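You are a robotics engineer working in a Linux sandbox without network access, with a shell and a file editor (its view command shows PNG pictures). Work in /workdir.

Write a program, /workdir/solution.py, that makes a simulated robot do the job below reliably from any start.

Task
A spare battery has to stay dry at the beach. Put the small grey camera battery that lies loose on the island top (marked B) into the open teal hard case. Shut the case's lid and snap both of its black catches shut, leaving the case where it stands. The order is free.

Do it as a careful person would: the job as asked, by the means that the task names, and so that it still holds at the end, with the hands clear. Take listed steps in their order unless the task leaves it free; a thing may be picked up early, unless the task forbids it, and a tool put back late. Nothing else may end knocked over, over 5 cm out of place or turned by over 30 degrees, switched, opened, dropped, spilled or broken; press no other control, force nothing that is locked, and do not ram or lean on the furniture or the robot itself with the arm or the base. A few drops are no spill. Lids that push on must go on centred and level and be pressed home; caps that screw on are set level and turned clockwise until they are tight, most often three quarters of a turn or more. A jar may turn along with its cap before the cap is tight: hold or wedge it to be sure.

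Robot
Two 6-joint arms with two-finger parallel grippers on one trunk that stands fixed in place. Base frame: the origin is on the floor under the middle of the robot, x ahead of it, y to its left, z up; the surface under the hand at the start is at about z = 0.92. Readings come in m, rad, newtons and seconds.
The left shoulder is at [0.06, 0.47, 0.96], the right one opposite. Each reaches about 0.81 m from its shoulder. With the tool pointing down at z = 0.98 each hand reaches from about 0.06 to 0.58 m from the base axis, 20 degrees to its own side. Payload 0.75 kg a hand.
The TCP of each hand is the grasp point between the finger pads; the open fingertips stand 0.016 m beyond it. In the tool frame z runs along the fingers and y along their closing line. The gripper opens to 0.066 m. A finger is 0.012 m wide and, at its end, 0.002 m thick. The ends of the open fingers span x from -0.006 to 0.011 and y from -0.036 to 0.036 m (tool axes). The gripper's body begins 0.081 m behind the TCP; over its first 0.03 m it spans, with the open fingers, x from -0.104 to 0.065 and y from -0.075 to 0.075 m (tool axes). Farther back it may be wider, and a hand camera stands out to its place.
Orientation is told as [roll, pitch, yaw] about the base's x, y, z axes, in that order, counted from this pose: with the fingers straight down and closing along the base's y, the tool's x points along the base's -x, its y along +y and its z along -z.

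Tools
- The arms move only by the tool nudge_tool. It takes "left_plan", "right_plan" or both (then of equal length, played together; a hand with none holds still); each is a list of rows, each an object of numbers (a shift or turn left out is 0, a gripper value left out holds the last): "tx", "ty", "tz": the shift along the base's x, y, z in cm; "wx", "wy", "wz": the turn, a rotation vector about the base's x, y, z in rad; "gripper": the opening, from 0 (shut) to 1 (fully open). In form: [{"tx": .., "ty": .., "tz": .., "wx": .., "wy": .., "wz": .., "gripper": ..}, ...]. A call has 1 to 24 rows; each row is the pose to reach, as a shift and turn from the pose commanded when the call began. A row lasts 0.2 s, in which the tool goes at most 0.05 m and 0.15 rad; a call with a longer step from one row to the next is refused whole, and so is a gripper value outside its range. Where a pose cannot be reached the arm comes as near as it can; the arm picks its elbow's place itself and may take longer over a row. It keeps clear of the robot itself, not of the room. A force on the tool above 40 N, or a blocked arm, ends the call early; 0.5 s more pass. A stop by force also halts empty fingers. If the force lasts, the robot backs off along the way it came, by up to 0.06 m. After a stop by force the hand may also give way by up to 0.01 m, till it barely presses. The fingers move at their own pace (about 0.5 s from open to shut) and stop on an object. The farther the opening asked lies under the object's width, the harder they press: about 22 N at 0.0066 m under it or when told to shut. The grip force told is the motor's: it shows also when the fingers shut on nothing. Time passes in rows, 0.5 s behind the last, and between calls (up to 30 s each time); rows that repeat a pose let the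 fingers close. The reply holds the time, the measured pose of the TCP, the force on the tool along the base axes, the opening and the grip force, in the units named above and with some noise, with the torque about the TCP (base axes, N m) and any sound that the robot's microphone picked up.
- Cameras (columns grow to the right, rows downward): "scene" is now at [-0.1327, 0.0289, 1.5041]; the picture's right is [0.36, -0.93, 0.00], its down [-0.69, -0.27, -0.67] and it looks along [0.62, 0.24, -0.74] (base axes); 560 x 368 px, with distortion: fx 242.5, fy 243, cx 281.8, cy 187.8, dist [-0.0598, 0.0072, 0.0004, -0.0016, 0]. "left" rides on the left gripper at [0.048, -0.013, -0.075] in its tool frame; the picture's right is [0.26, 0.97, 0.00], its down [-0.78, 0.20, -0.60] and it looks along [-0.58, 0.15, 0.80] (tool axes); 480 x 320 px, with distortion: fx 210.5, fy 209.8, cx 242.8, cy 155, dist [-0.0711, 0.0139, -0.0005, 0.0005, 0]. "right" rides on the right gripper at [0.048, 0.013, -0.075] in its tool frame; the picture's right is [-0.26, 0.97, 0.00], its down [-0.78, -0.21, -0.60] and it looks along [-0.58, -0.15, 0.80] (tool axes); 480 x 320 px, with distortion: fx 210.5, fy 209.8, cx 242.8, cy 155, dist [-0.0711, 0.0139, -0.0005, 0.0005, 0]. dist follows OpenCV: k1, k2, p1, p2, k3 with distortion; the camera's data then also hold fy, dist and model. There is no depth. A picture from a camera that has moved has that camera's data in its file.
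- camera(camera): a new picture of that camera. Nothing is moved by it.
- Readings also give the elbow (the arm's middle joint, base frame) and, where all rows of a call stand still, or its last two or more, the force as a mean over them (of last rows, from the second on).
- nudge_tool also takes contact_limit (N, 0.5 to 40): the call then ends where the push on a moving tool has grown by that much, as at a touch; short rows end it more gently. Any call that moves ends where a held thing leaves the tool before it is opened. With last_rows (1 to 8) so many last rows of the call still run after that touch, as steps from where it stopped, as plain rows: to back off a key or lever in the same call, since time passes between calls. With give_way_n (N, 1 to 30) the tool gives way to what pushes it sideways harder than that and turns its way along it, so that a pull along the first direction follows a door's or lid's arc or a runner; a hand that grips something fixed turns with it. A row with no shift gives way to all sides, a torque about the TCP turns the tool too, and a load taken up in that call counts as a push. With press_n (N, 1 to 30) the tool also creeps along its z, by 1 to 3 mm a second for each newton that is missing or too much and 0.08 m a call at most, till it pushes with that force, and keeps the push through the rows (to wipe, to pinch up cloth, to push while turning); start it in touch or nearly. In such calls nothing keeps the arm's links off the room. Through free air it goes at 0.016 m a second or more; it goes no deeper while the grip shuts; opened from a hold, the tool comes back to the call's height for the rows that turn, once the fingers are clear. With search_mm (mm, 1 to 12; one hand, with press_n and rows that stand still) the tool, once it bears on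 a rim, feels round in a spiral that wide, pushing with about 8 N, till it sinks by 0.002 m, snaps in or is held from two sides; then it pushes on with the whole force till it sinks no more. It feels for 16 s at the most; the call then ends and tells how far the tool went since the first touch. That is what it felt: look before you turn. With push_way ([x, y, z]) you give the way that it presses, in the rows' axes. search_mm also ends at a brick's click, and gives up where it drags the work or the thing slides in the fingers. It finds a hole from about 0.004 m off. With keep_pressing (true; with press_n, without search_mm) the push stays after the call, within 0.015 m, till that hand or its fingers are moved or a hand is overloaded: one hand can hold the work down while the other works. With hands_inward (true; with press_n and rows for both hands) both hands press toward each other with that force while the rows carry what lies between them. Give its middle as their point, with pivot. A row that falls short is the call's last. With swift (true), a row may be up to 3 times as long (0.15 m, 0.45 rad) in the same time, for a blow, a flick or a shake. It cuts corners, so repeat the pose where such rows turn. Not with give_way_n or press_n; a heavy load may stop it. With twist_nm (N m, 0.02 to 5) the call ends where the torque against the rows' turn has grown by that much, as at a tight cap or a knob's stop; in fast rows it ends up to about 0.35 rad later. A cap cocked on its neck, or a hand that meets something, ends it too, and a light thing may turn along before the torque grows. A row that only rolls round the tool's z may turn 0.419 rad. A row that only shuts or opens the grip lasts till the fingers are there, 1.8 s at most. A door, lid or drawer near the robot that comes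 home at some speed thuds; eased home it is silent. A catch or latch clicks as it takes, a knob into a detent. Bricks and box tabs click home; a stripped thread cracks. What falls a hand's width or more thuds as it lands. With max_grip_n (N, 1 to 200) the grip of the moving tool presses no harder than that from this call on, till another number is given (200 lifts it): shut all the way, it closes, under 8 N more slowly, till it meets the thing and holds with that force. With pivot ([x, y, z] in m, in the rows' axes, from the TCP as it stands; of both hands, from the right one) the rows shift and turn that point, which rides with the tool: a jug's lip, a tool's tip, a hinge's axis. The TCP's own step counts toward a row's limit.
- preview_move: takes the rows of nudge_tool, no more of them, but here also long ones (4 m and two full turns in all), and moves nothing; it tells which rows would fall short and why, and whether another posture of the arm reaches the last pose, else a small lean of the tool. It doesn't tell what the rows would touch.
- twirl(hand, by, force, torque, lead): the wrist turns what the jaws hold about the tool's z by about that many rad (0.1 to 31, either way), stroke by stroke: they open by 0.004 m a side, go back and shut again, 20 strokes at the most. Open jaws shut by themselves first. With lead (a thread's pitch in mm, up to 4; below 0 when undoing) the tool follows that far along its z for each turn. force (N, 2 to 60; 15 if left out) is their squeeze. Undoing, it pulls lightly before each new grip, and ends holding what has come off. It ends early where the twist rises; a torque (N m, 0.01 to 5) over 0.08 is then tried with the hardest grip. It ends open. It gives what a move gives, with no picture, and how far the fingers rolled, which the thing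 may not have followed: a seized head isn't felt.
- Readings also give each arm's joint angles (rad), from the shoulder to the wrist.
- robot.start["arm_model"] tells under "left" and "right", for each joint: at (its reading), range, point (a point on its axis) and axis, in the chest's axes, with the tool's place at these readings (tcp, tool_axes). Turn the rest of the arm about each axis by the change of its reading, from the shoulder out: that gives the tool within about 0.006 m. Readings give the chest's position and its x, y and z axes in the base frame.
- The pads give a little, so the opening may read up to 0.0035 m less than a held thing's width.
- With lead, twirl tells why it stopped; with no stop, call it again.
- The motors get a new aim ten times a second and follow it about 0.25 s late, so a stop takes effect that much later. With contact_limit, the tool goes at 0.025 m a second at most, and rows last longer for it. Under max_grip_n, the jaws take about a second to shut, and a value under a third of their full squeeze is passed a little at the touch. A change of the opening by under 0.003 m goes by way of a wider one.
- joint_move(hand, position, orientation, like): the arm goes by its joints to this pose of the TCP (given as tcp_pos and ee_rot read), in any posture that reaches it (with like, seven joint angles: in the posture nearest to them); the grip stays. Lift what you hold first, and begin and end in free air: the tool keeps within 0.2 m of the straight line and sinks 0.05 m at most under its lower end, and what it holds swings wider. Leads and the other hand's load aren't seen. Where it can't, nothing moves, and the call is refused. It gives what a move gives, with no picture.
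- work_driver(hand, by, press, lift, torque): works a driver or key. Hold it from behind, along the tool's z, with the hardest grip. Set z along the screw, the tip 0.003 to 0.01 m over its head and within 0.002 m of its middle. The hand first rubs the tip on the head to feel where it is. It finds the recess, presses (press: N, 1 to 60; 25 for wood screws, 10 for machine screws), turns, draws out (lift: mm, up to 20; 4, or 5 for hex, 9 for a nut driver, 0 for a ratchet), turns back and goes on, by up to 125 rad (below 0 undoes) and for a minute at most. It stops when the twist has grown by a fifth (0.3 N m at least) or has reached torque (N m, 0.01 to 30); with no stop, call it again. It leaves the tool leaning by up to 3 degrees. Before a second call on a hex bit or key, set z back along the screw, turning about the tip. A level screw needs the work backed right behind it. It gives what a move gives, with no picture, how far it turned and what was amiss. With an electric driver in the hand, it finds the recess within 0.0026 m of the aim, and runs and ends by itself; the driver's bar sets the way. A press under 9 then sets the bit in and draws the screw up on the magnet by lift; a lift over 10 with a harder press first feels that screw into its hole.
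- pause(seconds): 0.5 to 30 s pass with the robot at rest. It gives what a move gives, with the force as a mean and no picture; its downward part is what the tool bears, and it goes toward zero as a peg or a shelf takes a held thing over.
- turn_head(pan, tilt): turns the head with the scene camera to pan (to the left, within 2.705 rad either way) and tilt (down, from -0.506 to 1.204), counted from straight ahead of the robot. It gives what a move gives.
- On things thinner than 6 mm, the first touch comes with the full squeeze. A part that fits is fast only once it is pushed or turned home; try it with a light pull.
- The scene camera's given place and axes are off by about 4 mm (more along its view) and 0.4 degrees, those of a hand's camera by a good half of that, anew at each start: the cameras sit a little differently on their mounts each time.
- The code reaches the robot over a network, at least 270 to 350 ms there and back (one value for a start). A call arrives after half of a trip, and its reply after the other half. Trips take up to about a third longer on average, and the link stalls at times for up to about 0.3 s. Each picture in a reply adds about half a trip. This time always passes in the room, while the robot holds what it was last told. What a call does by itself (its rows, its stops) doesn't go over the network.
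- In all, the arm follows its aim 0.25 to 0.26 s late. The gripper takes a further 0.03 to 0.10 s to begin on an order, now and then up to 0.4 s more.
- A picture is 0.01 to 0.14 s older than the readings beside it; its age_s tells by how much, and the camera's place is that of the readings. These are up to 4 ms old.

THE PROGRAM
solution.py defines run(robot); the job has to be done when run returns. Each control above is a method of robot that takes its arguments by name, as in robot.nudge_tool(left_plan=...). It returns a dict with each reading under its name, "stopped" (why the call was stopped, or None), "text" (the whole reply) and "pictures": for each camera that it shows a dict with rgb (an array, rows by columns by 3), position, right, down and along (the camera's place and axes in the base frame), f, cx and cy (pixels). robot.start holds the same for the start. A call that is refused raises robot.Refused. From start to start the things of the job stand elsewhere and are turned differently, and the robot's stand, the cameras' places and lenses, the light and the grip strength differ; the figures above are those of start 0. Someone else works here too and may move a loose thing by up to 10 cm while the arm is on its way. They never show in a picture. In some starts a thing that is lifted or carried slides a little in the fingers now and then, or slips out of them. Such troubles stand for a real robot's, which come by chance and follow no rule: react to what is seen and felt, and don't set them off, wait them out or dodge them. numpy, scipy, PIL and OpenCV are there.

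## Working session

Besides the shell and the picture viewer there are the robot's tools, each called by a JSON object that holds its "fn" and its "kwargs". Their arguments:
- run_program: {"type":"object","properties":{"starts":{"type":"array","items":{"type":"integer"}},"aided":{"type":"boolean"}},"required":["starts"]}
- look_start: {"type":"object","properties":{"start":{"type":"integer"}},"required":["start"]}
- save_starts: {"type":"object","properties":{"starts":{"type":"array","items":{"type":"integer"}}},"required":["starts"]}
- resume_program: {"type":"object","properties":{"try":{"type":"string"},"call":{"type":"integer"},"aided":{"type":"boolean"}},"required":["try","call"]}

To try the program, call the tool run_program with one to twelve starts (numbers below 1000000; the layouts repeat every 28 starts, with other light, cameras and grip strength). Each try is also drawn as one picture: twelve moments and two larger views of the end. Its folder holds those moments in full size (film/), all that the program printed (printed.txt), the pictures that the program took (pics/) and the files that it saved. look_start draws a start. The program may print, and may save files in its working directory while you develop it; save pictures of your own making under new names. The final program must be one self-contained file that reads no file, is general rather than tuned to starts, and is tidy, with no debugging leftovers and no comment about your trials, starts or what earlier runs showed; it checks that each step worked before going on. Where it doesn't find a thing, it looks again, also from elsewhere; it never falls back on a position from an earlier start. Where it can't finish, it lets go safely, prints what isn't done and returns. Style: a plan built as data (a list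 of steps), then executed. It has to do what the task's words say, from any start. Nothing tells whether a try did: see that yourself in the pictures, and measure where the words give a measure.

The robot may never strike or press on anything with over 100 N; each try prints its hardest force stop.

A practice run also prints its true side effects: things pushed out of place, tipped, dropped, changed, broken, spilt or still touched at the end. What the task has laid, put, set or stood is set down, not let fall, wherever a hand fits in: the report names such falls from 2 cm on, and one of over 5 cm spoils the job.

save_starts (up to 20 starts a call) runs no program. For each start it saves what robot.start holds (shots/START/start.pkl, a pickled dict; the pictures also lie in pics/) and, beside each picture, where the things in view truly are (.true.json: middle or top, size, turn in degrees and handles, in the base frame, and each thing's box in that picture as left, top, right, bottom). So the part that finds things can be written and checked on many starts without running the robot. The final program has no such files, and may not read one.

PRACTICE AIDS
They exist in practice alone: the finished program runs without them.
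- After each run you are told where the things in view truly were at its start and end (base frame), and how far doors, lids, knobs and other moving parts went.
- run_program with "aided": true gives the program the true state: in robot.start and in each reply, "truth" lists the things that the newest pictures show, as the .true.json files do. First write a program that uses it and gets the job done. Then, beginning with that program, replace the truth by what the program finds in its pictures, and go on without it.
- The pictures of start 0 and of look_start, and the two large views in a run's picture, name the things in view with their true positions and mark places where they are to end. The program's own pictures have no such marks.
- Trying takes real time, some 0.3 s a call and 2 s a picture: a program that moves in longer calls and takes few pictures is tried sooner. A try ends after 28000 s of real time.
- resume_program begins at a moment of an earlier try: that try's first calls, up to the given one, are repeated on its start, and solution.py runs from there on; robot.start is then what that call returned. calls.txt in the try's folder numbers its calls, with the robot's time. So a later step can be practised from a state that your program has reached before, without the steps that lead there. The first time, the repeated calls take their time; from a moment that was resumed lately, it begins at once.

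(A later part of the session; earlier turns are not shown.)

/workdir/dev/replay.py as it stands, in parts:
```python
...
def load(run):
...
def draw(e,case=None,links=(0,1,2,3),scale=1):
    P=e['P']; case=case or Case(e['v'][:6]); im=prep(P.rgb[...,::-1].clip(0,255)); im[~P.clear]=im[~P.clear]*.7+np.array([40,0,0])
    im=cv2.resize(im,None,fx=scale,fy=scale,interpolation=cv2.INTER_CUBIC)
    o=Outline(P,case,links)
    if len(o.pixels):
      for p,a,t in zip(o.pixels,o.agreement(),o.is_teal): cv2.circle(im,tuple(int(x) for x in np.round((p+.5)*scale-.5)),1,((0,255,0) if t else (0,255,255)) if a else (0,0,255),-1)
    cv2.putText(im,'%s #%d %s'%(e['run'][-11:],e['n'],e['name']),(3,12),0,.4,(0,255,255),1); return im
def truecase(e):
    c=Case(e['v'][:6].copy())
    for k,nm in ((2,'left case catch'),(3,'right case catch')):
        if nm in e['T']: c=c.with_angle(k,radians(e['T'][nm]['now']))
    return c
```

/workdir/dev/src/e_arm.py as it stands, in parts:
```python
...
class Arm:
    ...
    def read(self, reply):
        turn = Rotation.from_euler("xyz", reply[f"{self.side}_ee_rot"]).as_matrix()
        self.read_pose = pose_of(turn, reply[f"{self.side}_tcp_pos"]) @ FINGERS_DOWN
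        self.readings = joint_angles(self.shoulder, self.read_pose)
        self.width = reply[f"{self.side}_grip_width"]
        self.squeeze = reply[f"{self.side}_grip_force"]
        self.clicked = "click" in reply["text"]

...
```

{"fn": "run_program", "kwargs": {"starts": [0,2,3,4,5,6], "aided": true}}

```text
start 0: the program ran to its end; ended at 240 s after 136 calls; force stops 0; side effects: none; picture: runs/014_start0/film.png
truly, at the start (base frame, m): camera battery middle [0.345, -0.074, 0.929], turned 77.0 degrees; hard case middle [0.549, 0.234, 0.945], turned 114.0 degrees; hard case lid middle [0.464, 0.197, 1.037], turned to 100.4 degrees (shut 0.0, open 120.0); left case catch middle [0.651, 0.219, 0.948], turned to 80.0 degrees (shut 0.0, open 80.0); right case catch middle [0.607, 0.32, 0.948], turned to 80.0 degrees (shut 0.0, open 80.0); tripod leg middle [0.64, -0.457, 0.95], turned to -0.0 degrees (shut -60.0, open 60.0); tripod leg middle [0.672, -0.442, 0.996], turned to -0.0 degrees (shut -60.0, open 60.0); tripod leg middle [0.705, -0.426, 1.042], turned to -0.0 degrees (shut -60.0, open 60.0); tripod head middle [0.722, -0.434, 1.132], turned to 12.0 degrees (shut -45.0, open 45.0); flexible tripod middle [0.73, -0.422, 1.096], turned -90.0 degrees
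truly, at the end (base frame, m): hard case middle [0.549, 0.234, 0.945], turned 114.0 degrees; hard case lid middle [0.545, 0.232, 0.977], turned to -0.0 degrees (shut 0.0, open 120.0); left case catch middle [0.651, 0.219, 0.948], turned to 80.0 degrees (shut 0.0, open 80.0); right case catch middle [0.599, 0.316, 0.966], turned to 23.3 degrees (shut 0.0, open 80.0); wallet middle [0.6, 0.481, 0.929], turned -76.0 degrees; tripod leg middle [0.64, -0.457, 0.95], turned to -0.0 degrees (shut -60.0, open 60.0)
truly, parts that move: hard case lid turns from 0 (shut) to 120 (open) degrees: 100.4 at the start, -0 to 100.4 on the way, -0 at the end; left case catch turns from 0 (shut) to 80 (open) degrees: 80 at the start, 80 to 80 on the way, 80 at the end; right case catch turns from 0 (shut) to 80 (open) degrees: 80 at the start, 23.3 to 80 on the way, 23.3 at the end; tripod leg turns from -60 (shut) to 60 (open) degrees: -0 at the start, -0 to -0 on the way, -0 at the end; tripod leg turns from -60 (shut) to 60 (open) degrees: -0 at the start, -0 to -0 on the way, -0 at the end; tripod leg turns from -60 (shut) to 60 (open) degrees: -0 at the start, -0 to -0 on the way, -0 at the end; tripod head turns from -45 (shut) to 45 (open) degrees: 12 at the start, 12 to 12 on the way, 12 at the end; island top drawer slides from 0 (shut) to 380 (open) mm: 0 at the start, 0 to 0 on the way, 0 at the end
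#67 Trying to raise one catch: the catch is not to be seen.
#88 Trying to raise one catch: the catch is not to be seen.
#109 Trying to raise one catch: the catch is not to be seen.
#131 Trying to raise one catch: the catch is not to be seen.
#136 Not done: raise one catch; snap one catch shut; raise the other catch; snap the other catch shut
#136 cpu 25

start 2: the program ran to its end; ended at 288 s after 167 calls; force stops 0; side effects: none; picture: runs/014_start2/film.png
truly, at the start (base frame, m): camera battery middle [0.496, -0.09, 0.929], turned -138.0 degrees; hard case middle [0.433, 0.17, 0.945], turned -79.0 degrees; hard case lid middle [0.524, 0.188, 1.037], turned to 100.4 degrees (shut 0.0, open 120.0); left case catch middle [0.336, 0.207, 0.948], turned to 80.0 degrees (shut 0.0, open 80.0); right case catch middle [0.357, 0.099, 0.948], turned to 80.0 degrees (shut 0.0, open 80.0); tripod leg middle [0.64, -0.457, 0.95], turned to -0.0 degrees (shut -60.0, open 60.0); tripod leg middle [0.672, -0.442, 0.996], turned to -0.0 degrees (shut -60.0, open 60.0); tripod leg middle [0.705, -0.426, 1.042], turned to -0.0 degrees (shut -60.0, open 60.0); tripod head middle [0.722, -0.434, 1.132], turned to 12.0 degrees (shut -45.0, open 45.0); flexible tripod middle [0.73, -0.422, 1.096], turned -90.0 degrees
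truly, at the end (base frame, m): hard case middle [0.447, 0.169, 0.945], turned -79.0 degrees; hard case lid middle [0.45, 0.17, 0.977], turned to -0.0 degrees (shut 0.0, open 120.0); left case catch middle [0.367, 0.21, 0.969], turned to 0.0 degrees (shut 0.0, open 80.0); right case catch middle [0.389, 0.102, 0.969], turned to 0.0 degrees (shut 0.0, open 80.0); wallet middle [0.6, 0.383, 0.929], turned -76.0 degrees; tripod leg middle [0.64, -0.457, 0.95], turned to -0.0 degrees (shut -60.0, open 60.0); tripod leg middle [0.672, -0.442, 0.996], turned to -0.0 degrees (shut -60.0, open 60.0)
truly, parts that move: hard case lid turns from 0 (shut) to 120 (open) degrees: 100.4 at the start, -0 to 100.5 on the way, -0 at the end; left case catch turns from 0 (shut) to 80 (open) degrees: 80 at the start, -0 to 80 on the way, 0 at the end; right case catch turns from 0 (shut) to 80 (open) degrees: 80 at the start, -0 to 80 on the way, 0 at the end; tripod leg turns from -60 (shut) to 60 (open) degrees: -0 at the start, -0 to -0 on the way, -0 at the end; tripod leg turns from -60 (shut) to 60 (open) degrees: -0 at the start, -0 to -0 on the way, -0 at the end; tripod leg turns from -60 (shut) to 60 (open) degrees: -0 at the start, -0 to -0 on the way, -0 at the end; tripod head turns from -45 (shut) to 45 (open) degrees: 12 at the start, 12 to 12 on the way, 12 at the end; island top drawer slides from 0 (shut) to 380 (open) mm: 0 at the start, 0 to 0 on the way, 0 at the end
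#167 The job is done.
#167 cpu 22

start 3: the program ran to its end; ended at 320 s after 180 calls; force stops 0; side effects: none; picture: runs/014_start3/film.png
truly, at the start (base frame, m): camera battery middle [0.433, -0.231, 0.929], turned -12.0 degrees; hard case middle [0.398, -0.041, 0.945], turned 106.0 degrees; hard case lid middle [0.309, -0.066, 1.037], turned to 100.4 degrees (shut 0.0, open 120.0); left case catch middle [0.497, -0.069, 0.948], turned to 80.0 degrees (shut 0.0, open 80.0); right case catch middle [0.467, 0.036, 0.948], turned to 80.0 degrees (shut 0.0, open 80.0); wallet middle [0.554, 0.19, 0.929], turned -76.0 degrees
truly, at the end (base frame, m): hard case middle [0.393, -0.044, 0.945], turned 107.0 degrees; hard case lid middle [0.389, -0.045, 0.977], turned to -0.0 degrees (shut 0.0, open 120.0); left case catch middle [0.483, -0.074, 0.966], turned to 21.6 degrees (shut 0.0, open 80.0); right case catch middle [0.443, 0.029, 0.969], turned to 0.0 degrees (shut 0.0, open 80.0)
truly, parts that move: hard case lid turns from 0 (shut) to 120 (open) degrees: 100.4 at the start, -0 to 100.4 on the way, -0 at the end; left case catch turns from 0 (shut) to 80 (open) degrees: 80 at the start, 21.6 to 80 on the way, 21.6 at the end; right case catch turns from 0 (shut) to 80 (open) degrees: 80 at the start, -0 to 80 on the way, 0 at the end; island top drawer slides from 0 (shut) to 380 (open) mm: 0 at the start, 0 to 0 on the way, 0 at the end; tripod leg turns from -60 (shut) to 60 (open) degrees: 0 at the start, 0 to 0 on the way, 0 at the end; tripod leg turns from -60 (shut) to 60 (open) degrees: 0 at the start, 0 to 0 on the way, 0 at the end; tripod leg turns from -60 (shut) to 60 (open) degrees: -0 at the start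, -0 to -0 on the way, -0 at the end; short lens zoom ring turns from 0 (shut) to 80 (open) degrees: 0 at the start, 0 to 0 on the way, 0 at the end
#110 Trying to raise the other catch: the catch is not to be seen.
#132 Trying to raise the other catch: the catch is not to be seen.
#153 Trying to raise the other catch: the catch is not to be seen.
#175 Trying to raise the other catch: the catch is not to be seen.
#180 Not done: raise the other catch; snap the other catch shut
#180 cpu 26

start 4: the program ran to its end; ended at 208 s after 129 calls; force stops 0; side effects: none; picture: runs/014_start4/film.png
truly, at the start (base frame, m): camera battery middle [0.467, -0.003, 0.929], turned 52.0 degrees; hard case middle [0.519, 0.248, 0.945], turned -51.0 degrees; hard case lid middle [0.592, 0.306, 1.037], turned to 100.4 degrees (shut 0.0, open 120.0); left case catch middle [0.416, 0.236, 0.948], turned to 80.0 degrees (shut 0.0, open 80.0); right case catch middle [0.485, 0.15, 0.948], turned to 80.0 degrees (shut 0.0, open 80.0)
truly, at the end (base frame, m): hard case middle [0.528, 0.248, 0.945], turned -49.0 degrees; hard case lid middle [0.531, 0.251, 0.977], turned to -0.0 degrees (shut 0.0, open 120.0); left case catch middle [0.439, 0.244, 0.969], turned to 0.0 degrees (shut 0.0, open 80.0); right case catch middle [0.511, 0.161, 0.969], turned to 0.0 degrees (shut 0.0, open 80.0)
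truly, parts that move: hard case lid turns from 0 (shut) to 120 (open) degrees: 100.4 at the start, -0 to 100.4 on the way, -0 at the end; left case catch turns from 0 (shut) to 80 (open) degrees: 80 at the start, -0 to 80 on the way, 0 at the end; right case catch turns from 0 (shut) to 80 (open) degrees: 80 at the start, -0 to 80 on the way, 0 at the end; island top drawer slides from 0 (shut) to 380 (open) mm: 0 at the start, 0 to 0 on the way, 0 at the end; tripod leg turns from -60 (shut) to 60 (open) degrees: 0 at the start, 0 to 0 on the way, 0 at the end; tripod leg turns from -60 (shut) to 60 (open) degrees: -0 at the start, -0 to -0 on the way, -0 at the end; tripod leg turns from -60 (shut) to 60 (open) degrees: -0 at the start, -0 to -0 on the way, -0 at the end; tripod leg turns from -60 (shut) to 60 (open) degrees: -0 at the start, -0 to -0 on the way, -0 at the end
#129 The job is done.
#129 cpu 13

start 5: the program ran to its end; ended at 126 s after 72 calls; force stops 0; side effects: none; picture: runs/014_start5/film.png
truly, at the start (base frame, m): camera battery middle [0.603, -0.029, 0.929], turned 82.0 degrees; hard case middle [0.383, 0.118, 0.945], turned -125.0 degrees; hard case lid middle [0.459, 0.065, 1.037], turned to 100.4 degrees (shut 0.0, open 120.0); left case catch middle [0.342, 0.213, 0.948], turned to 80.0 degrees (shut 0.0, open 80.0); right case catch middle [0.279, 0.123, 0.948], turned to 80.0 degrees (shut 0.0, open 80.0); tripod leg middle [0.64, -0.457, 0.95], turned to -0.0 degrees (shut -60.0, open 60.0); tripod leg middle [0.672, -0.442, 0.996], turned to -0.0 degrees (shut -60.0, open 60.0); tripod leg middle [0.705, -0.426, 1.042], turned to -0.0 degrees (shut -60.0, open 60.0); tripod head middle [0.722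, -0.434, 1.132], turned to 12.0 degrees (shut -45.0, open 45.0); flexible tripod middle [0.73, -0.422, 1.096], turned -90.0 degrees
truly, at the end (base frame, m): camera battery middle [0.603, -0.029, 0.929], turned 82.0 degrees; hard case middle [0.383, 0.118, 0.945], turned -125.0 degrees; hard case lid middle [0.459, 0.065, 1.037], turned to 100.4 degrees (shut 0.0, open 120.0); left case catch middle [0.342, 0.213, 0.948], turned to 80.0 degrees (shut 0.0, open 80.0); right case catch middle [0.279, 0.123, 0.948], turned to 80.0 degrees (shut 0.0, open 80.0); wallet middle [0.6, 0.456, 0.929], turned -76.0 degrees; tripod leg middle [0.64, -0.457, 0.95], turned to -0.0 degrees (shut -60.0, open 60.0); tripod leg middle [0.672, -0.442, 0.996], turned to -0.0 degrees (shut -60.0, open 60.0)
truly, parts that move: hard case lid turns from 0 (shut) to 120 (open) degrees: 100.4 at the start, 100.4 to 100.4 on the way, 100.4 at the end; left case catch turns from 0 (shut) to 80 (open) degrees: 80 at the start, 80 to 80 on the way, 80 at the end; right case catch turns from 0 (shut) to 80 (open) degrees: 80 at the start, 80 to 80 on the way, 80 at the end; tripod leg turns from -60 (shut) to 60 (open) degrees: -0 at the start, -0 to -0 on the way, -0 at the end; tripod leg turns from -60 (shut) to 60 (open) degrees: -0 at the start, -0 to -0 on the way, -0 at the end; tripod leg turns from -60 (shut) to 60 (open) degrees: -0 at the start, -0 to -0 on the way, -0 at the end; tripod head turns from -45 (shut) to 45 (open) degrees: 12 at the start, 12 to 12 on the way, 12 at the end; tripod leg turns from -60 (shut) to 60 (open) degrees: -0 at the start, -0 to -0 on the way, -0 at the end
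#11 Trying to put the battery into the case: neither arm can get at the battery.
#19 Trying to put the battery into the case: neither arm can get at the battery.
#27 Trying to put the battery into the case: neither arm can get at the battery.
#35 Trying to put the battery into the case: neither arm can get at the battery.
#43 Trying to put the battery into the case: neither arm can get at the battery.
#51 Trying to put the battery into the case: neither arm can get at the battery.
#59 Trying to put the battery into the case: neither arm can get at the battery.
#67 Trying to put the battery into the case: neither arm can get at the battery.
#72 Not done: put the battery into the case; shut the lid; raise one catch; snap one catch shut; raise the other catch; snap the other catch shut
#72 cpu 22

start 6: the program ran to its end; ended at 264 s after 160 calls; force stops 0; side effects: none; picture: runs/014_start6/film.png
truly, at the start (base frame, m): camera battery middle [0.541, -0.222, 0.929], turned -59.0 degrees; hard case middle [0.457, 0.015, 0.945], turned -145.0 degrees; hard case lid middle [0.51, -0.061, 1.037], turned to 100.4 degrees (shut 0.0, open 120.0); left case catch middle [0.452, 0.119, 0.948], turned to 80.0 degrees (shut 0.0, open 80.0); right case catch middle [0.362, 0.056, 0.948], turned to 80.0 degrees (shut 0.0, open 80.0); tripod leg middle [0.64, -0.357, 0.95], turned to -0.0 degrees (shut -60.0, open 60.0); tripod leg middle [0.672, -0.342, 0.996], turned to -0.0 degrees (shut -60.0, open 60.0); wallet middle [0.6, 0.27, 0.929], turned -76.0 degrees; tripod head middle [0.722, -0.334, 1.132], turned to 12.0 degrees (shut -45.0, open 45.0); tripod leg middle [0.705, -0.326, 1.042], turned to -0.0 degrees (shut -60.0, open 60.0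)
truly, at the end (base frame, m): hard case middle [0.468, 0.0, 0.945], turned -145.0 degrees; hard case lid middle [0.47, -0.003, 0.977], turned to -0.0 degrees (shut 0.0, open 120.0); left case catch middle [0.474, 0.089, 0.969], turned to 0.0 degrees (shut 0.0, open 80.0); right case catch middle [0.383, 0.027, 0.969], turned to 0.0 degrees (shut 0.0, open 80.0)
truly, parts that move: hard case lid turns from 0 (shut) to 120 (open) degrees: 100.4 at the start, -0 to 100.5 on the way, -0 at the end; left case catch turns from 0 (shut) to 80 (open) degrees: 80 at the start, -0 to 80 on the way, 0 at the end; right case catch turns from 0 (shut) to 80 (open) degrees: 80 at the start, -0 to 80 on the way, 0 at the end; tripod leg turns from -60 (shut) to 60 (open) degrees: -0 at the start, -0 to -0 on the way, -0 at the end; tripod leg turns from -60 (shut) to 60 (open) degrees: -0 at the start, -0 to -0 on the way, -0 at the end; tripod head turns from -45 (shut) to 45 (open) degrees: 12 at the start, 12 to 12 on the way, 12 at the end; tripod leg turns from -60 (shut) to 60 (open) degrees: -0 at the start, -0 to -0 on the way, -0 at the end; tripod leg turns from -60 (shut) to 60 (open) degrees: -0 at the start, -0 to -0 on the way, -0 at the end
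#160 The job is done.
#160 cpu 22
```

```bash
cd /workdir; sed -n '/raise_catch/,$p' runs/014_start0/dbg.txt | head -40 | cut -c1-200; echo; head -30 runs/014_start5/dbg.txt | cut -c1-200; cat dev/replay.py; ls runs/014_start0/pics | head -40
```

```text
== #50 raise_catch
  path left cost 1.3 heading -90 lean 50 open 0.066
   #52 go_to left err [-6.3 -2.  -9.7]
 #53 fit q [0.96, 0.96] hand shift [2.6 0.6 1.9] case 0.547 0.234 23.7 ang [-0.1 79.5 80.4] err [2.5 2.5] -0.3 true -0.0 80.0 80.0 dq[ 10.   2.  -3.  -8.   1. 135.]
   #55 glide {'step': 0.03} err [ 0.4 -0.2  0.3]
 #56 fit q [0.83, 0.83] hand shift [ 0.4 -0.6 -0.3] case 0.547 0.235 23.6 ang [-0.1 79.  80.2] err [2.5 3. ] -0.4 true -0.0 80.0 80.0 dq[ 10.   4.  -4. -11.  -1. 139.]
   #56 settle err [ 1.  -0.5  0. ]
   #59 glide {} err [-0.4 -0.4 -0.9]
   #65 glide {'step': 0.012} err [-0.7  0.8  0. ]
   #66 glide {'step': 0.08} err [2.2 0.1 3.6]
 #67 fit q [0.91, 0.91] hand shift [-0.7  0.9  0. ] case 0.548 0.234 23.6 ang [-0.2 79.1 80.3] err [3.5 2.4] -0.4 true -0.0 80.0 23.3 dq[ 10.   4.  -4. -12.  -1. 140.]
   catch 3 None
Trying to raise one catch: the catch is not to be seen.
== #67 recover
   #68 grip 0.066 -> 0.0660 0N
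   #69 glide {'step': 0.08} err [-0.3  0.3 -1.4]
   #70 go_to left err [-5.   0.3 11.2]
 #72 fit q [1.0, 1.0, 1.0, 1.0] hand shift case 0.549 0.235 23.4 ang [-0.8 79.1 80.2] err [4.4 3.1] -0.6 true -0.0 80.0 23.3
== #72 raise_catch
  path left cost 1.3 heading -90 lean 50 open 0.066
   #74 go_to left err [ -4.7  -3.  -10.3]
 #75 fit q [0.94, 0.94] hand shift [ 1.5  0.  -0.3] case 0.548 0.235 23.5 ang [-0.3 79.3 80. ] err [3.5 2.8] -0.5 true -0.0 80.0 23.3 dq[ 11.   5.  -4. -12.  -1. 142.]
   #77 glide {'step': 0.03} err [ 0.7 -0.6  0.2]
 #78 fit q [0.81, 0.81] hand shift [ 0.5 -0.7 -0.1] case 0.547 0.235 23.5 ang [-0.3 79.3 80.1] err [3. 3.] -0.5 true -0.0 80.0 23.3 dq[ 11.   6.  -5. -14.  -1. 141.]
   #78 settle err [ 1.4 -1.   0.1]
   #81 glide {} err [0.2 1.2 0.1]
   #86 glide {'step': 0.012} err [-0.2 -0.3  0.4]
   #87 glide {'step': 0.08} err [2.4 2.4 3. ]
 #88 fit q [0.94, 0.94] hand shift [-0.6  0.9 -0.1] case 0.548 0.235 23.4 ang [-0.3 79.4 80.3] err [3.5 2.6] -0.6 true -0.0 80.0 23.3 dq[ 11.   6.  -5. -14.   0. 141.]
   catch 3 None
Trying to raise one catch: the catch is not to be seen.
== #88 recover
   #89 grip 0.066 -> 0.0660 0N
   #90 glide {'step': 0.08} err [-1.3  0.1  0.2]
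   #91 go_to left err [-4.5  1.3 11. ]
 #93 fit q [1.0, 1.0, 1.0, 1.0] hand shift case 0.549 0.235 23.3 ang [-0.7 79.4 80.3] err [4.3 3.1] -0.7 true -0.0 80.0 23.3
== #93 raise_catch
  path left cost 1.3 heading -90 lean 50 open 0.066
   #95 go_to left err [ -6.1  -5.6 -10.4]
 #96 fit q [0.99, 0.98] hand shift [ 1.4 -0.1  0. ] case 0.548 0.235 23.4 ang [-0.2 79.5 80.8] err [3.5 2.7] -0.6 true -0.0 80.0 23.3 dq[ 11.   6.  -5. -13.   0. 142.]

== #0 get_ready
   #1 go_to left err [-1.3  1.5  2.1]
   #3 go_to right err [ 0.4  0.4 -0.2]
 #8 fit q [0.96, 0.96, 0.96, 0.96] hand shift case 0.386 0.118 145.2 ang [101.5  80.4  80.8] err [-1.3  2.9] 0.2 true 100.4 80.0 80.0
== #8 move_battery
   label 0.63
 #8 battery False 0.000 0.000 hand shift err [-603.   29.    0.] -82 tilt 0
   label 0.46
 #8 battery False 0.000 0.000 hand shift err [-603.   29.    0.] -82 tilt 0
   #10 go_to right err [-3.4 -1.5 -1.1]
   label 0.76
 #11 battery True 0.648 -0.033 hand shift [-647.7   33.1    0. ] err [44.7 -4.1  0. ] -3 tilt 0
Trying to put the battery into the case: neither arm can get at the battery.
== #11 recover
   #12 grip 0.066 -> 0.0661 0N
   #13 glide {'step': 0.08} err [ 1.5  2.2 -1. ]
   #14 go_to right err [1.6 2.3 2.1]
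 #16 fit q [0.96, 0.96, 0.96, 0.96] hand shift case 0.386 0.119 145.1 ang [101.7  80.7  81.6] err [-1.   3.5] 0.1 true 100.4 80.0 80.0
== #16 move_battery
   label 0.63
 #16 battery False 0.648 -0.033 hand shift err [44.7 -4.1  0. ] -3 tilt 0
   label 0.45
 #16 battery False 0.648 -0.033 hand shift err [44.7 -4.1  0. ] -3 tilt 0
   #18 go_to right err [-1.8 -1.9 -1.4]
   label 0.76
 #19 battery True 0.647 -0.033 hand shift [0.9 0.2 0. ] err [43.8 -4.3  0. ] -4 tilt 0
Trying to put the battery into the case: neither arm can get at the battery.
== #19 recover
   #20 grip 0.066 -> 0.0661 0N
   #21 glide {'step': 0.08} err [2.3 1.2 0.4]
import glob,sys,pickle,time
for f in sorted(glob.glob('/workdir/dev/src/[a-f]_*.py')): exec(open(f).read())
sys.path.insert(0,'/workdir/dev'); from mont import mont,prep
np.set_printoptions(precision=1,suppress=True,linewidth=200)
def load(run):
    "list of dicts: one per case fit"
    LOG,FITS=pickle.load(open(run+'/log.pkl','rb')); byn={e[0]:e for e in LOG}; out=[]
    for n,v0,s0,v1,pose,mounts,widths,loads in FITS:
        while byn[n][1]!='camera': n-=1
        _,_,k,r,_=byn[n]; name=k['camera']; P=Picture(r['pictures'][name]); said=P.pose
        if name!='scene':
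            i=int(name=='right'); sh=np.array([.06,.47-.94*i,.96]); part=Belief.JOINTS[name]
            last=next(byn[m][3] for m in range(n,0,-1) if 'left_tcp_pos' in byn[m][3])
            rd=joint_angles(sh,pose_of(Rotation.from_euler('xyz',last[name+'_ee_rot']).as_matrix(),last[name+'_tcp_pos'])@FINGERS_DOWN)
            rd=joint_angles(sh,pose@inverse(mounts[i]))-v1[part]
            P.pose_at=lambda v,sh=sh,rd=rd,part=part,m=mounts[i]: tool_pose(sh,rd+v[part])@m
            for side in (1,-1): P.hide(apply(said@inverse(mounts[i]),np.vstack(finger_rings(widths[i],side)[:2])),5)
            if loads[i] is not None: P.hide(apply(said@inverse(mounts[i])@loads[i],BATTERY_POINTS),12)
        else: P.pose_at=lambda v,said=said: said@moved(v[Belief.HEAD])
        P.pose=pose; T={t['name']:t for t in (r.get('truth') or [])}
        out.append(dict(n=n,name=name,P=P,v0=v0,s0=s0,v=v1,T=T,run=run))
    return out
def draw(e,case=None,links=(0,1,2,3),scale=1):
    P=e['P']; case=case or Case(e['v'][:6]); im=prep(P.rgb[...,::-1].clip(0,255)); im[~P.clear]=im[~P.clear]*.7+np.array([40,0,0])
    im=cv2.resize(im,None,fx=scale,fy=scale,interpolation=cv2.INTER_CUBIC)
    o=Outline(P,case,links)
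    if len(o.pixels):
      for p,a,t in zip(o.pixels,o.agreement(),o.is_teal): cv2.circle(im,tuple(int(x) for x in np.round((p+.5)*scale-.5)),1,((0,255,0) if t else (0,255,255)) if a else (0,0,255),-1)
    cv2.putText(im,'%s #%d %s'%(e['run'][-11:],e['n'],e['name']),(3,12),0,.4,(0,255,255),1); return im
def truecase(e):
    c=Case(e['v'][:6].copy())
    for k,nm in ((2,'left case catch'),(3,'right case catch')):
        if nm in e['T']: c=c.with_angle(k,radians(e['T'][nm]['now']))
    return c
000_left.json
000_left.png
000_right.json
000_right.png
000_scene.json
000_scene.png
006_left.json
006_left.png
007_right.json
007_right.png
010_scene.json
010_scene.png
016_left.json
016_left.png
020_left.json
020_left.png
033_left.json
033_left.png
047_left.json
047_left.png
051_scene.json
051_scene.png
055_left.json
055_left.png
066_scene.json
066_scene.png
070_left.json
070_left.png
073_left.json
073_left.png
086_left.json
086_left.png
093_scene.json
093_scene.png
096_left.json
096_left.png
100_left.json
100_left.png
111_left.json
111_left.png
```

```bash
cd /workdir; cat runs/014_start6/dbg.txt | cut -c1-190
```

```text
== #0 get_ready
   #1 go_to left err [ 2.1  0.5 -0.5]
   #3 go_to right err [1.3 0.1 1.3]
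 #8 fit q [0.96, 0.96, 0.96, 0.96] hand shift case 0.465 0.016 125.1 ang [100.4  80.4  80.9] err [5.4 5.3] 0.1 true 100.4 80.0 80.0
== #8 move_battery
   label 0.85
 #8 battery True 0.544 -0.217 hand shift err [2.5 5.5 0. ] 0 tilt 0
  path right cost 0.0 heading 90 lean 20 open 0.066
   #10 go_to right err [ -2.2   1.2 -11.5]
   label 0.72
 #11 battery True 0.542 -0.217 hand shift [ 2.7  1.  -3. ] err [0.9 4.6 0. ] 2 tilt 0
   #13 glide {'step': 0.04} err [ 1.  -0.2 -0.2]
   label 0.76
 #14 battery True 0.540 -0.221 hand shift [ 1.8  3.  -0.6] err [-1.1  1.4  0. ] 1 tilt 0
   #17 settle err [-0.5 -0.   0.7]
   #20 glide {'touching': True} err [-0.7  1.5  0.6]
   #21 grip 0.000 -> 0.0508 33N
   #22 glide {'step': 0.04} err [-0.3  1.4 -8.2]
  path right cost 2.5 heading 45 lean 20 open 0.066
   #23 go_to right err [-0.8 -0.3  7.4]
   #26 settle err [-0.1  0.2 -0. ]
   #27 glide {'step': 0.02} err [ 0.6 -0.2  4.3]
   #28 glide {'step': 0.02, 'touching': True} err [ 1.1 -0.6  3.8]
   #29 grip 0.066 -> 0.0656 0N
   #31 glide {'step': 0.025} err [ 0.8 -0.4  0.1]
   #32 grip 0.066 -> 0.0661 0N
   #33 go_to right err [-2.2 -1.1  5. ]
 #35 fit q [0.96, 0.96, 0.96, 0.96] hand shift case 0.465 0.015 125.1 ang [100.5  80.6  81.5] err [5.1 4.3] 0.1 true 100.4 80.0 80.0
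== #35 move_battery
   label 0.88
 #35 battery True 0.317 -0.090 hand shift err [3.1 4.1 0. ] -0 tilt 0
  path left cost 0.0 heading 0 lean 30 open 0.066
   #37 go_to left err [-0.4  0.6 -6.7]
   label 0.91
 #38 battery True 0.315 -0.092 hand shift [ 5.3  6.2 -3.7] err [1.3 2.1 0. ] 1 tilt 0
   #40 glide {'step': 0.04} err [ 0.9  0.9 -0.4]
   label 0.87
 #41 battery True 0.314 -0.091 hand shift [ 1.6 -1.  -0.8] err [-0.1  3.1  0. ] 1 tilt 0
   #44 settle err [-0.7  0.1 -3.6]
   #47 glide {'touching': True} err [-0.3  0.6 -0.7]
   #48 grip 0.000 -> 0.0351 33N
   #49 glide {'step': 0.04} err [  0.9   0.1 -10.6]
  path left cost 1.3 heading 180 lean 30 open 0.052
   #50 go_to left err [-0.6  0.  -0.4]
 #51 fit q [0.88, 0.63] hand shift [-2.5 -2.8  2.6] case 0.462 0.017 125.3 ang [99.9 80.7 81.5] err [2.  6.3] 0.3 true 100.4 80.0 80.0 dq[ 5.  4. -5. 23. 24. 31.]
   #52 settle err [ 0.6 -0.   0.4]
   #55 glide {'step': 0.02} err [ 1.2 -0.2  5.9]
   #57 glide {'step': 0.02, 'touching': True} err [ 0.9 -0.2  4.4]
   #58 grip 0.052 -> 0.0519 0N
   #61 glide {'step': 0.025} err [ 0.5 -0.3 -0.7]
   #62 grip 0.066 -> 0.0658 0N
 #63 fit q [0.87, 0.87] hand shift [ 1.  -0.1 -0.2] case 0.462 0.016 125.1 ang [100.   80.7  81.4] err [2.4 5.6] 0.1 true 100.5 80.0 80.0 dq[ 5.  4. -4. 22. 25. 30.]
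   in tray True
   #64 go_to left err [-3.9  3.7 10.6]
 #66 fit q [0.96, 0.96, 0.35, 0.96] hand shift case 0.463 0.017 125.2 ang [100.5  80.9  81.8] err [3.1 6.1] 0.2 true 100.5 80.0 80.0
== #66 shut_lid
  path right cost 0.5 heading -60 lean 35 open 0.000
   #68 go_to right err [-0.3  1.2 -3.7]
 #69 fit q [0.97, 0.97] hand shift [ 0.2 -3.6 -0.8] case 0.460 0.013 124.7 ang [100.5  80.9  81.8] err [-0.3  2.2] -0.3 true 100.5 80.0 80.0 dq[  3.  10. -10. -11.  23.  38.]
   #72 glide {'step': 0.03} err [-0.  -0.4  2.2]
   #73 settle err [ 0.5  0.3 -0.8]
   #74 nudge_tool ['heard: thud']
   #75 glide {'step': 0.08} err [ 0.8  2.4 -5.8]
   #77 go_to right err [-1.5 -2.6  4.3]
 #79 fit q [0.98, 0.98, 0.98, 0.36] hand shift case 0.461 0.014 124.9 ang [-0.4 81.1 82.1] err [0.7 3.1] -0.1 true -0.0 80.0 80.0
== #79 raise_catch
  path left cost 0.2 heading -98 lean 50 open 0.045
   #81 go_to left err [-2.9  1.9 -9. ]
 #82 fit q [0.96, 0.96] hand shift [ 0.3  1.7 -3.1] case 0.461 0.014 125.3 ang [-0.2 80.9 81.5] err [0.8 3. ] 0.3 true -0.0 80.0 80.0 dq[-4.  7. -4. 17. 18. 36.]
   #84 glide {'step': 0.03} err [0.4 0.4 0.7]
 #85 fit q [0.91, 0.91] hand shift [-0.  -1.3 -0.3] case 0.460 0.013 125.2 ang [-0.1 80.7 81.1] err [-0.   2.3] 0.2 true -0.0 80.0 80.0 dq[-3.  8. -4. 18. 19. 36.]
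   #85 settle err [1.4 1.1 0.5]
   #88 glide {} err [-0.2 -1.   0.7]
   #93 glide {'step': 0.012} err [-0.8  0.2 -0. ]
   #94 glide {'step': 0.08} err [0.4 1.6 8.4]
 #95 fit q [0.98, 0.97] hand shift [0.4 1.2 0.2] case 0.461 0.014 125.4 ang [-0.1 80.6 81.2] err [1.3 2.9] 0.4 true -0.0 80.0 21.1 dq[-4.  8. -4. 20. 17. 35.]
   catch 3 22
== #95 snap_catch
  path left cost 0.1 heading 180 lean 16 open 0.066
   #96 go_to left err [ 2.9 -0.9 -5.9]
 #97 fit q [0.99, 0.99] hand shift [-0.  -0.7  2.1] case 0.460 0.014 125.4 ang [-0.  80.6 22. ] err [0.6 3.4] 0.4 true -0.0 80.0 21.1 dq[-3.  6. -7. 19. 22. 31.]
   #99 glide {'step': 0.04} err [-0.5  0.9  6.5]
 #100 fit q [0.92, 0.92] hand shift [ 0.6 -0.9  0.3] case 0.460 0.013 125.4 ang [-0.  80.6 21.7] err [0.2 2.5] 0.4 true -0.0 80.0 21.1 dq[-2.  5. -7. 17. 23. 29.]
   #101 settle err [ 0.6  0.4 -1. ]
   #102 glide {} err [-0.8  0.3  1.9]
   #109 nudge_tool ['heard: click']
   #114 glide {'step': 0.04} err [ 1.4 -2.8 -8.6]
   #115 grip 0.066 -> 0.0657 0N
   #116 glide {'step': 0.08} err [ 0.   1.3 -1.3]
 #117 fit q [0.9, 0.9] hand shift [ 8.8 -0.4 -0.1] case 0.465 0.007 125.8 ang [-0.  80.5 21.6] err [-1.1  4.1] 0.8 true -0.0 80.0 0.0 dq[-2.  5. -8. 15. 27. 28.]
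   catch 3 0
== #117 raise_catch
  path left cost 0.8 heading 112 lean 50 open 0.045
   #118 go_to left err [-0.   0.8  7.7]
 #119 fit q [0.95, 0.95] hand shift [ 1.6 -3.2  1.3] case 0.465 0.006 125.3 ang [-0.  80.6  0.7] err [-1.2  2.9] 0.3 true -0.0 80.0 0.0 dq[ 4.  3. -9. 18. 19. 29.]
   #122 glide {'step': 0.03} err [-0.8 -0.7 -1. ]
 #123 fit q [0.94, 0.95] hand shift [ 0.6  0.5 -0.7] case 0.465 0.006 125.3 ang [-0.  80.7  1. ] err [-0.5  2.7] 0.3 true -0.0 80.0 0.0 dq[ 3.  4. -9. 17. 20. 30.]
   #125 settle err [ 0.2 -0.5 -0.3]
   #128 glide {} err [-0.3 -1.2  1.9]
   #133 glide {'step': 0.012} err [ 0.3 -0.2  0.2]
   #134 glide {'step': 0.08} err [-1.5  0.1  8.2]
 #135 fit q [0.89, 0.89] hand shift [-0.2 -0.8  0.6] case 0.465 0.005 125.4 ang [-0.  80.7  1. ] err [-1.   2.2] 0.4 true -0.0 22.0 0.0 dq[ 4.  3. -9. 16. 18. 31.]
   catch 2 22
== #135 snap_catch
  path left cost 0.1 heading 180 lean 22 open 0.066
   #136 go_to left err [ 1.8 -1.  -6.6]
 #137 fit q [1.0, 1.0] hand shift [ 0.1  3.5 -1.4] case 0.465 0.006 125.3 ang [-0.  22.3  1. ] err [-0.9  3.3] 0.3 true -0.0 22.0 0.0 dq[-0.  4. -8. 14. 25. 36.]
   #139 glide {'step': 0.04} err [-0.6 -0.6  1.2]
 #140 fit q [0.94, 0.95] hand shift [ 1.  -0.5  0.6] case 0.465 0.006 125.3 ang [-0.  22.2  1. ] err [-0.8  2.7] 0.3 true -0.0 22.0 0.0 dq[-0.  3. -7. 17. 27. 38.]
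   #141 settle err [1.1 1.  0.4]
   #143 glide {} err [ 0.   0.2 -0.1]
   #150 nudge_tool ['heard: click']
   #155 glide {'step': 0.04} err [ 0.7 -2.7 -9.2]
   #156 grip 0.066 -> 0.0659 0N
   #157 glide {'step': 0.08} err [0.2 2.  0.1]
 #158 fit q [0.9, 0.89] hand shift [8.5 2.5 0.1] case 0.470 0.000 124.4 ang [ 0.  22.2  1. ] err [-0.6  4.2] -0.6 true -0.0 0.0 0.0 dq[-0.  3. -8. 19. 27. 39.]
   catch 2 0
   #159 go_to left err [-4.5  0.5  4.9]
The job is done.
cpu 22
```

```bash
cd /workdir; cat > /tmp/v1.py <<'E'
exec(open('/workdir/dev/replay.py').read())
ims=[]
for a in sys.argv[1:]:
    run,ns=a.split(':'); E=load('/workdir/runs/'+run)
    for e in E:
        if str(e['n']) in ns.split(','): ims.append(draw(e,truecase(e),scale=1.3))
h=max(i.shape[0] for i in ims); w=max(i.shape[1] for i in ims)
ims=[cv2.copyMakeBorder(i,0,h-i.shape[0],0,w-i.shape[1],0) for i in ims]
if len(ims)%2: ims.append(ims[0]*0)
cv2.imwrite('/workdir/dev/m.png',np.vstack([np.hstack(ims[i:i+2]) for i in range(0,len(ims),2)]))
E
python3 /tmp/v1.py 014_start0:53,67,72 014_start3:110; grep -n "catch" runs/014_start3/dbg.txt | head -20 | cut -c1-100
```

```text
42:== #47 raise_catch
53:   catch 3 22
54:== #67 snap_catch
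67:   catch 3 2
68:== #90 raise_catch
80:   catch 2 None
81:Trying to raise the other catch: the catch is not to be seen.
87:== #115 raise_catch
98:   catch 2 None
99:Trying to raise the other catch: the catch is not to be seen.
105:== #137 raise_catch
116:   catch 2 None
117:Trying to raise the other catch: the catch is not to be seen.
123:== #158 raise_catch
134:   catch 2 None
135:Trying to raise the other catch: the catch is not to be seen.
141:Not done: raise the other catch; snap the other catch shut
```

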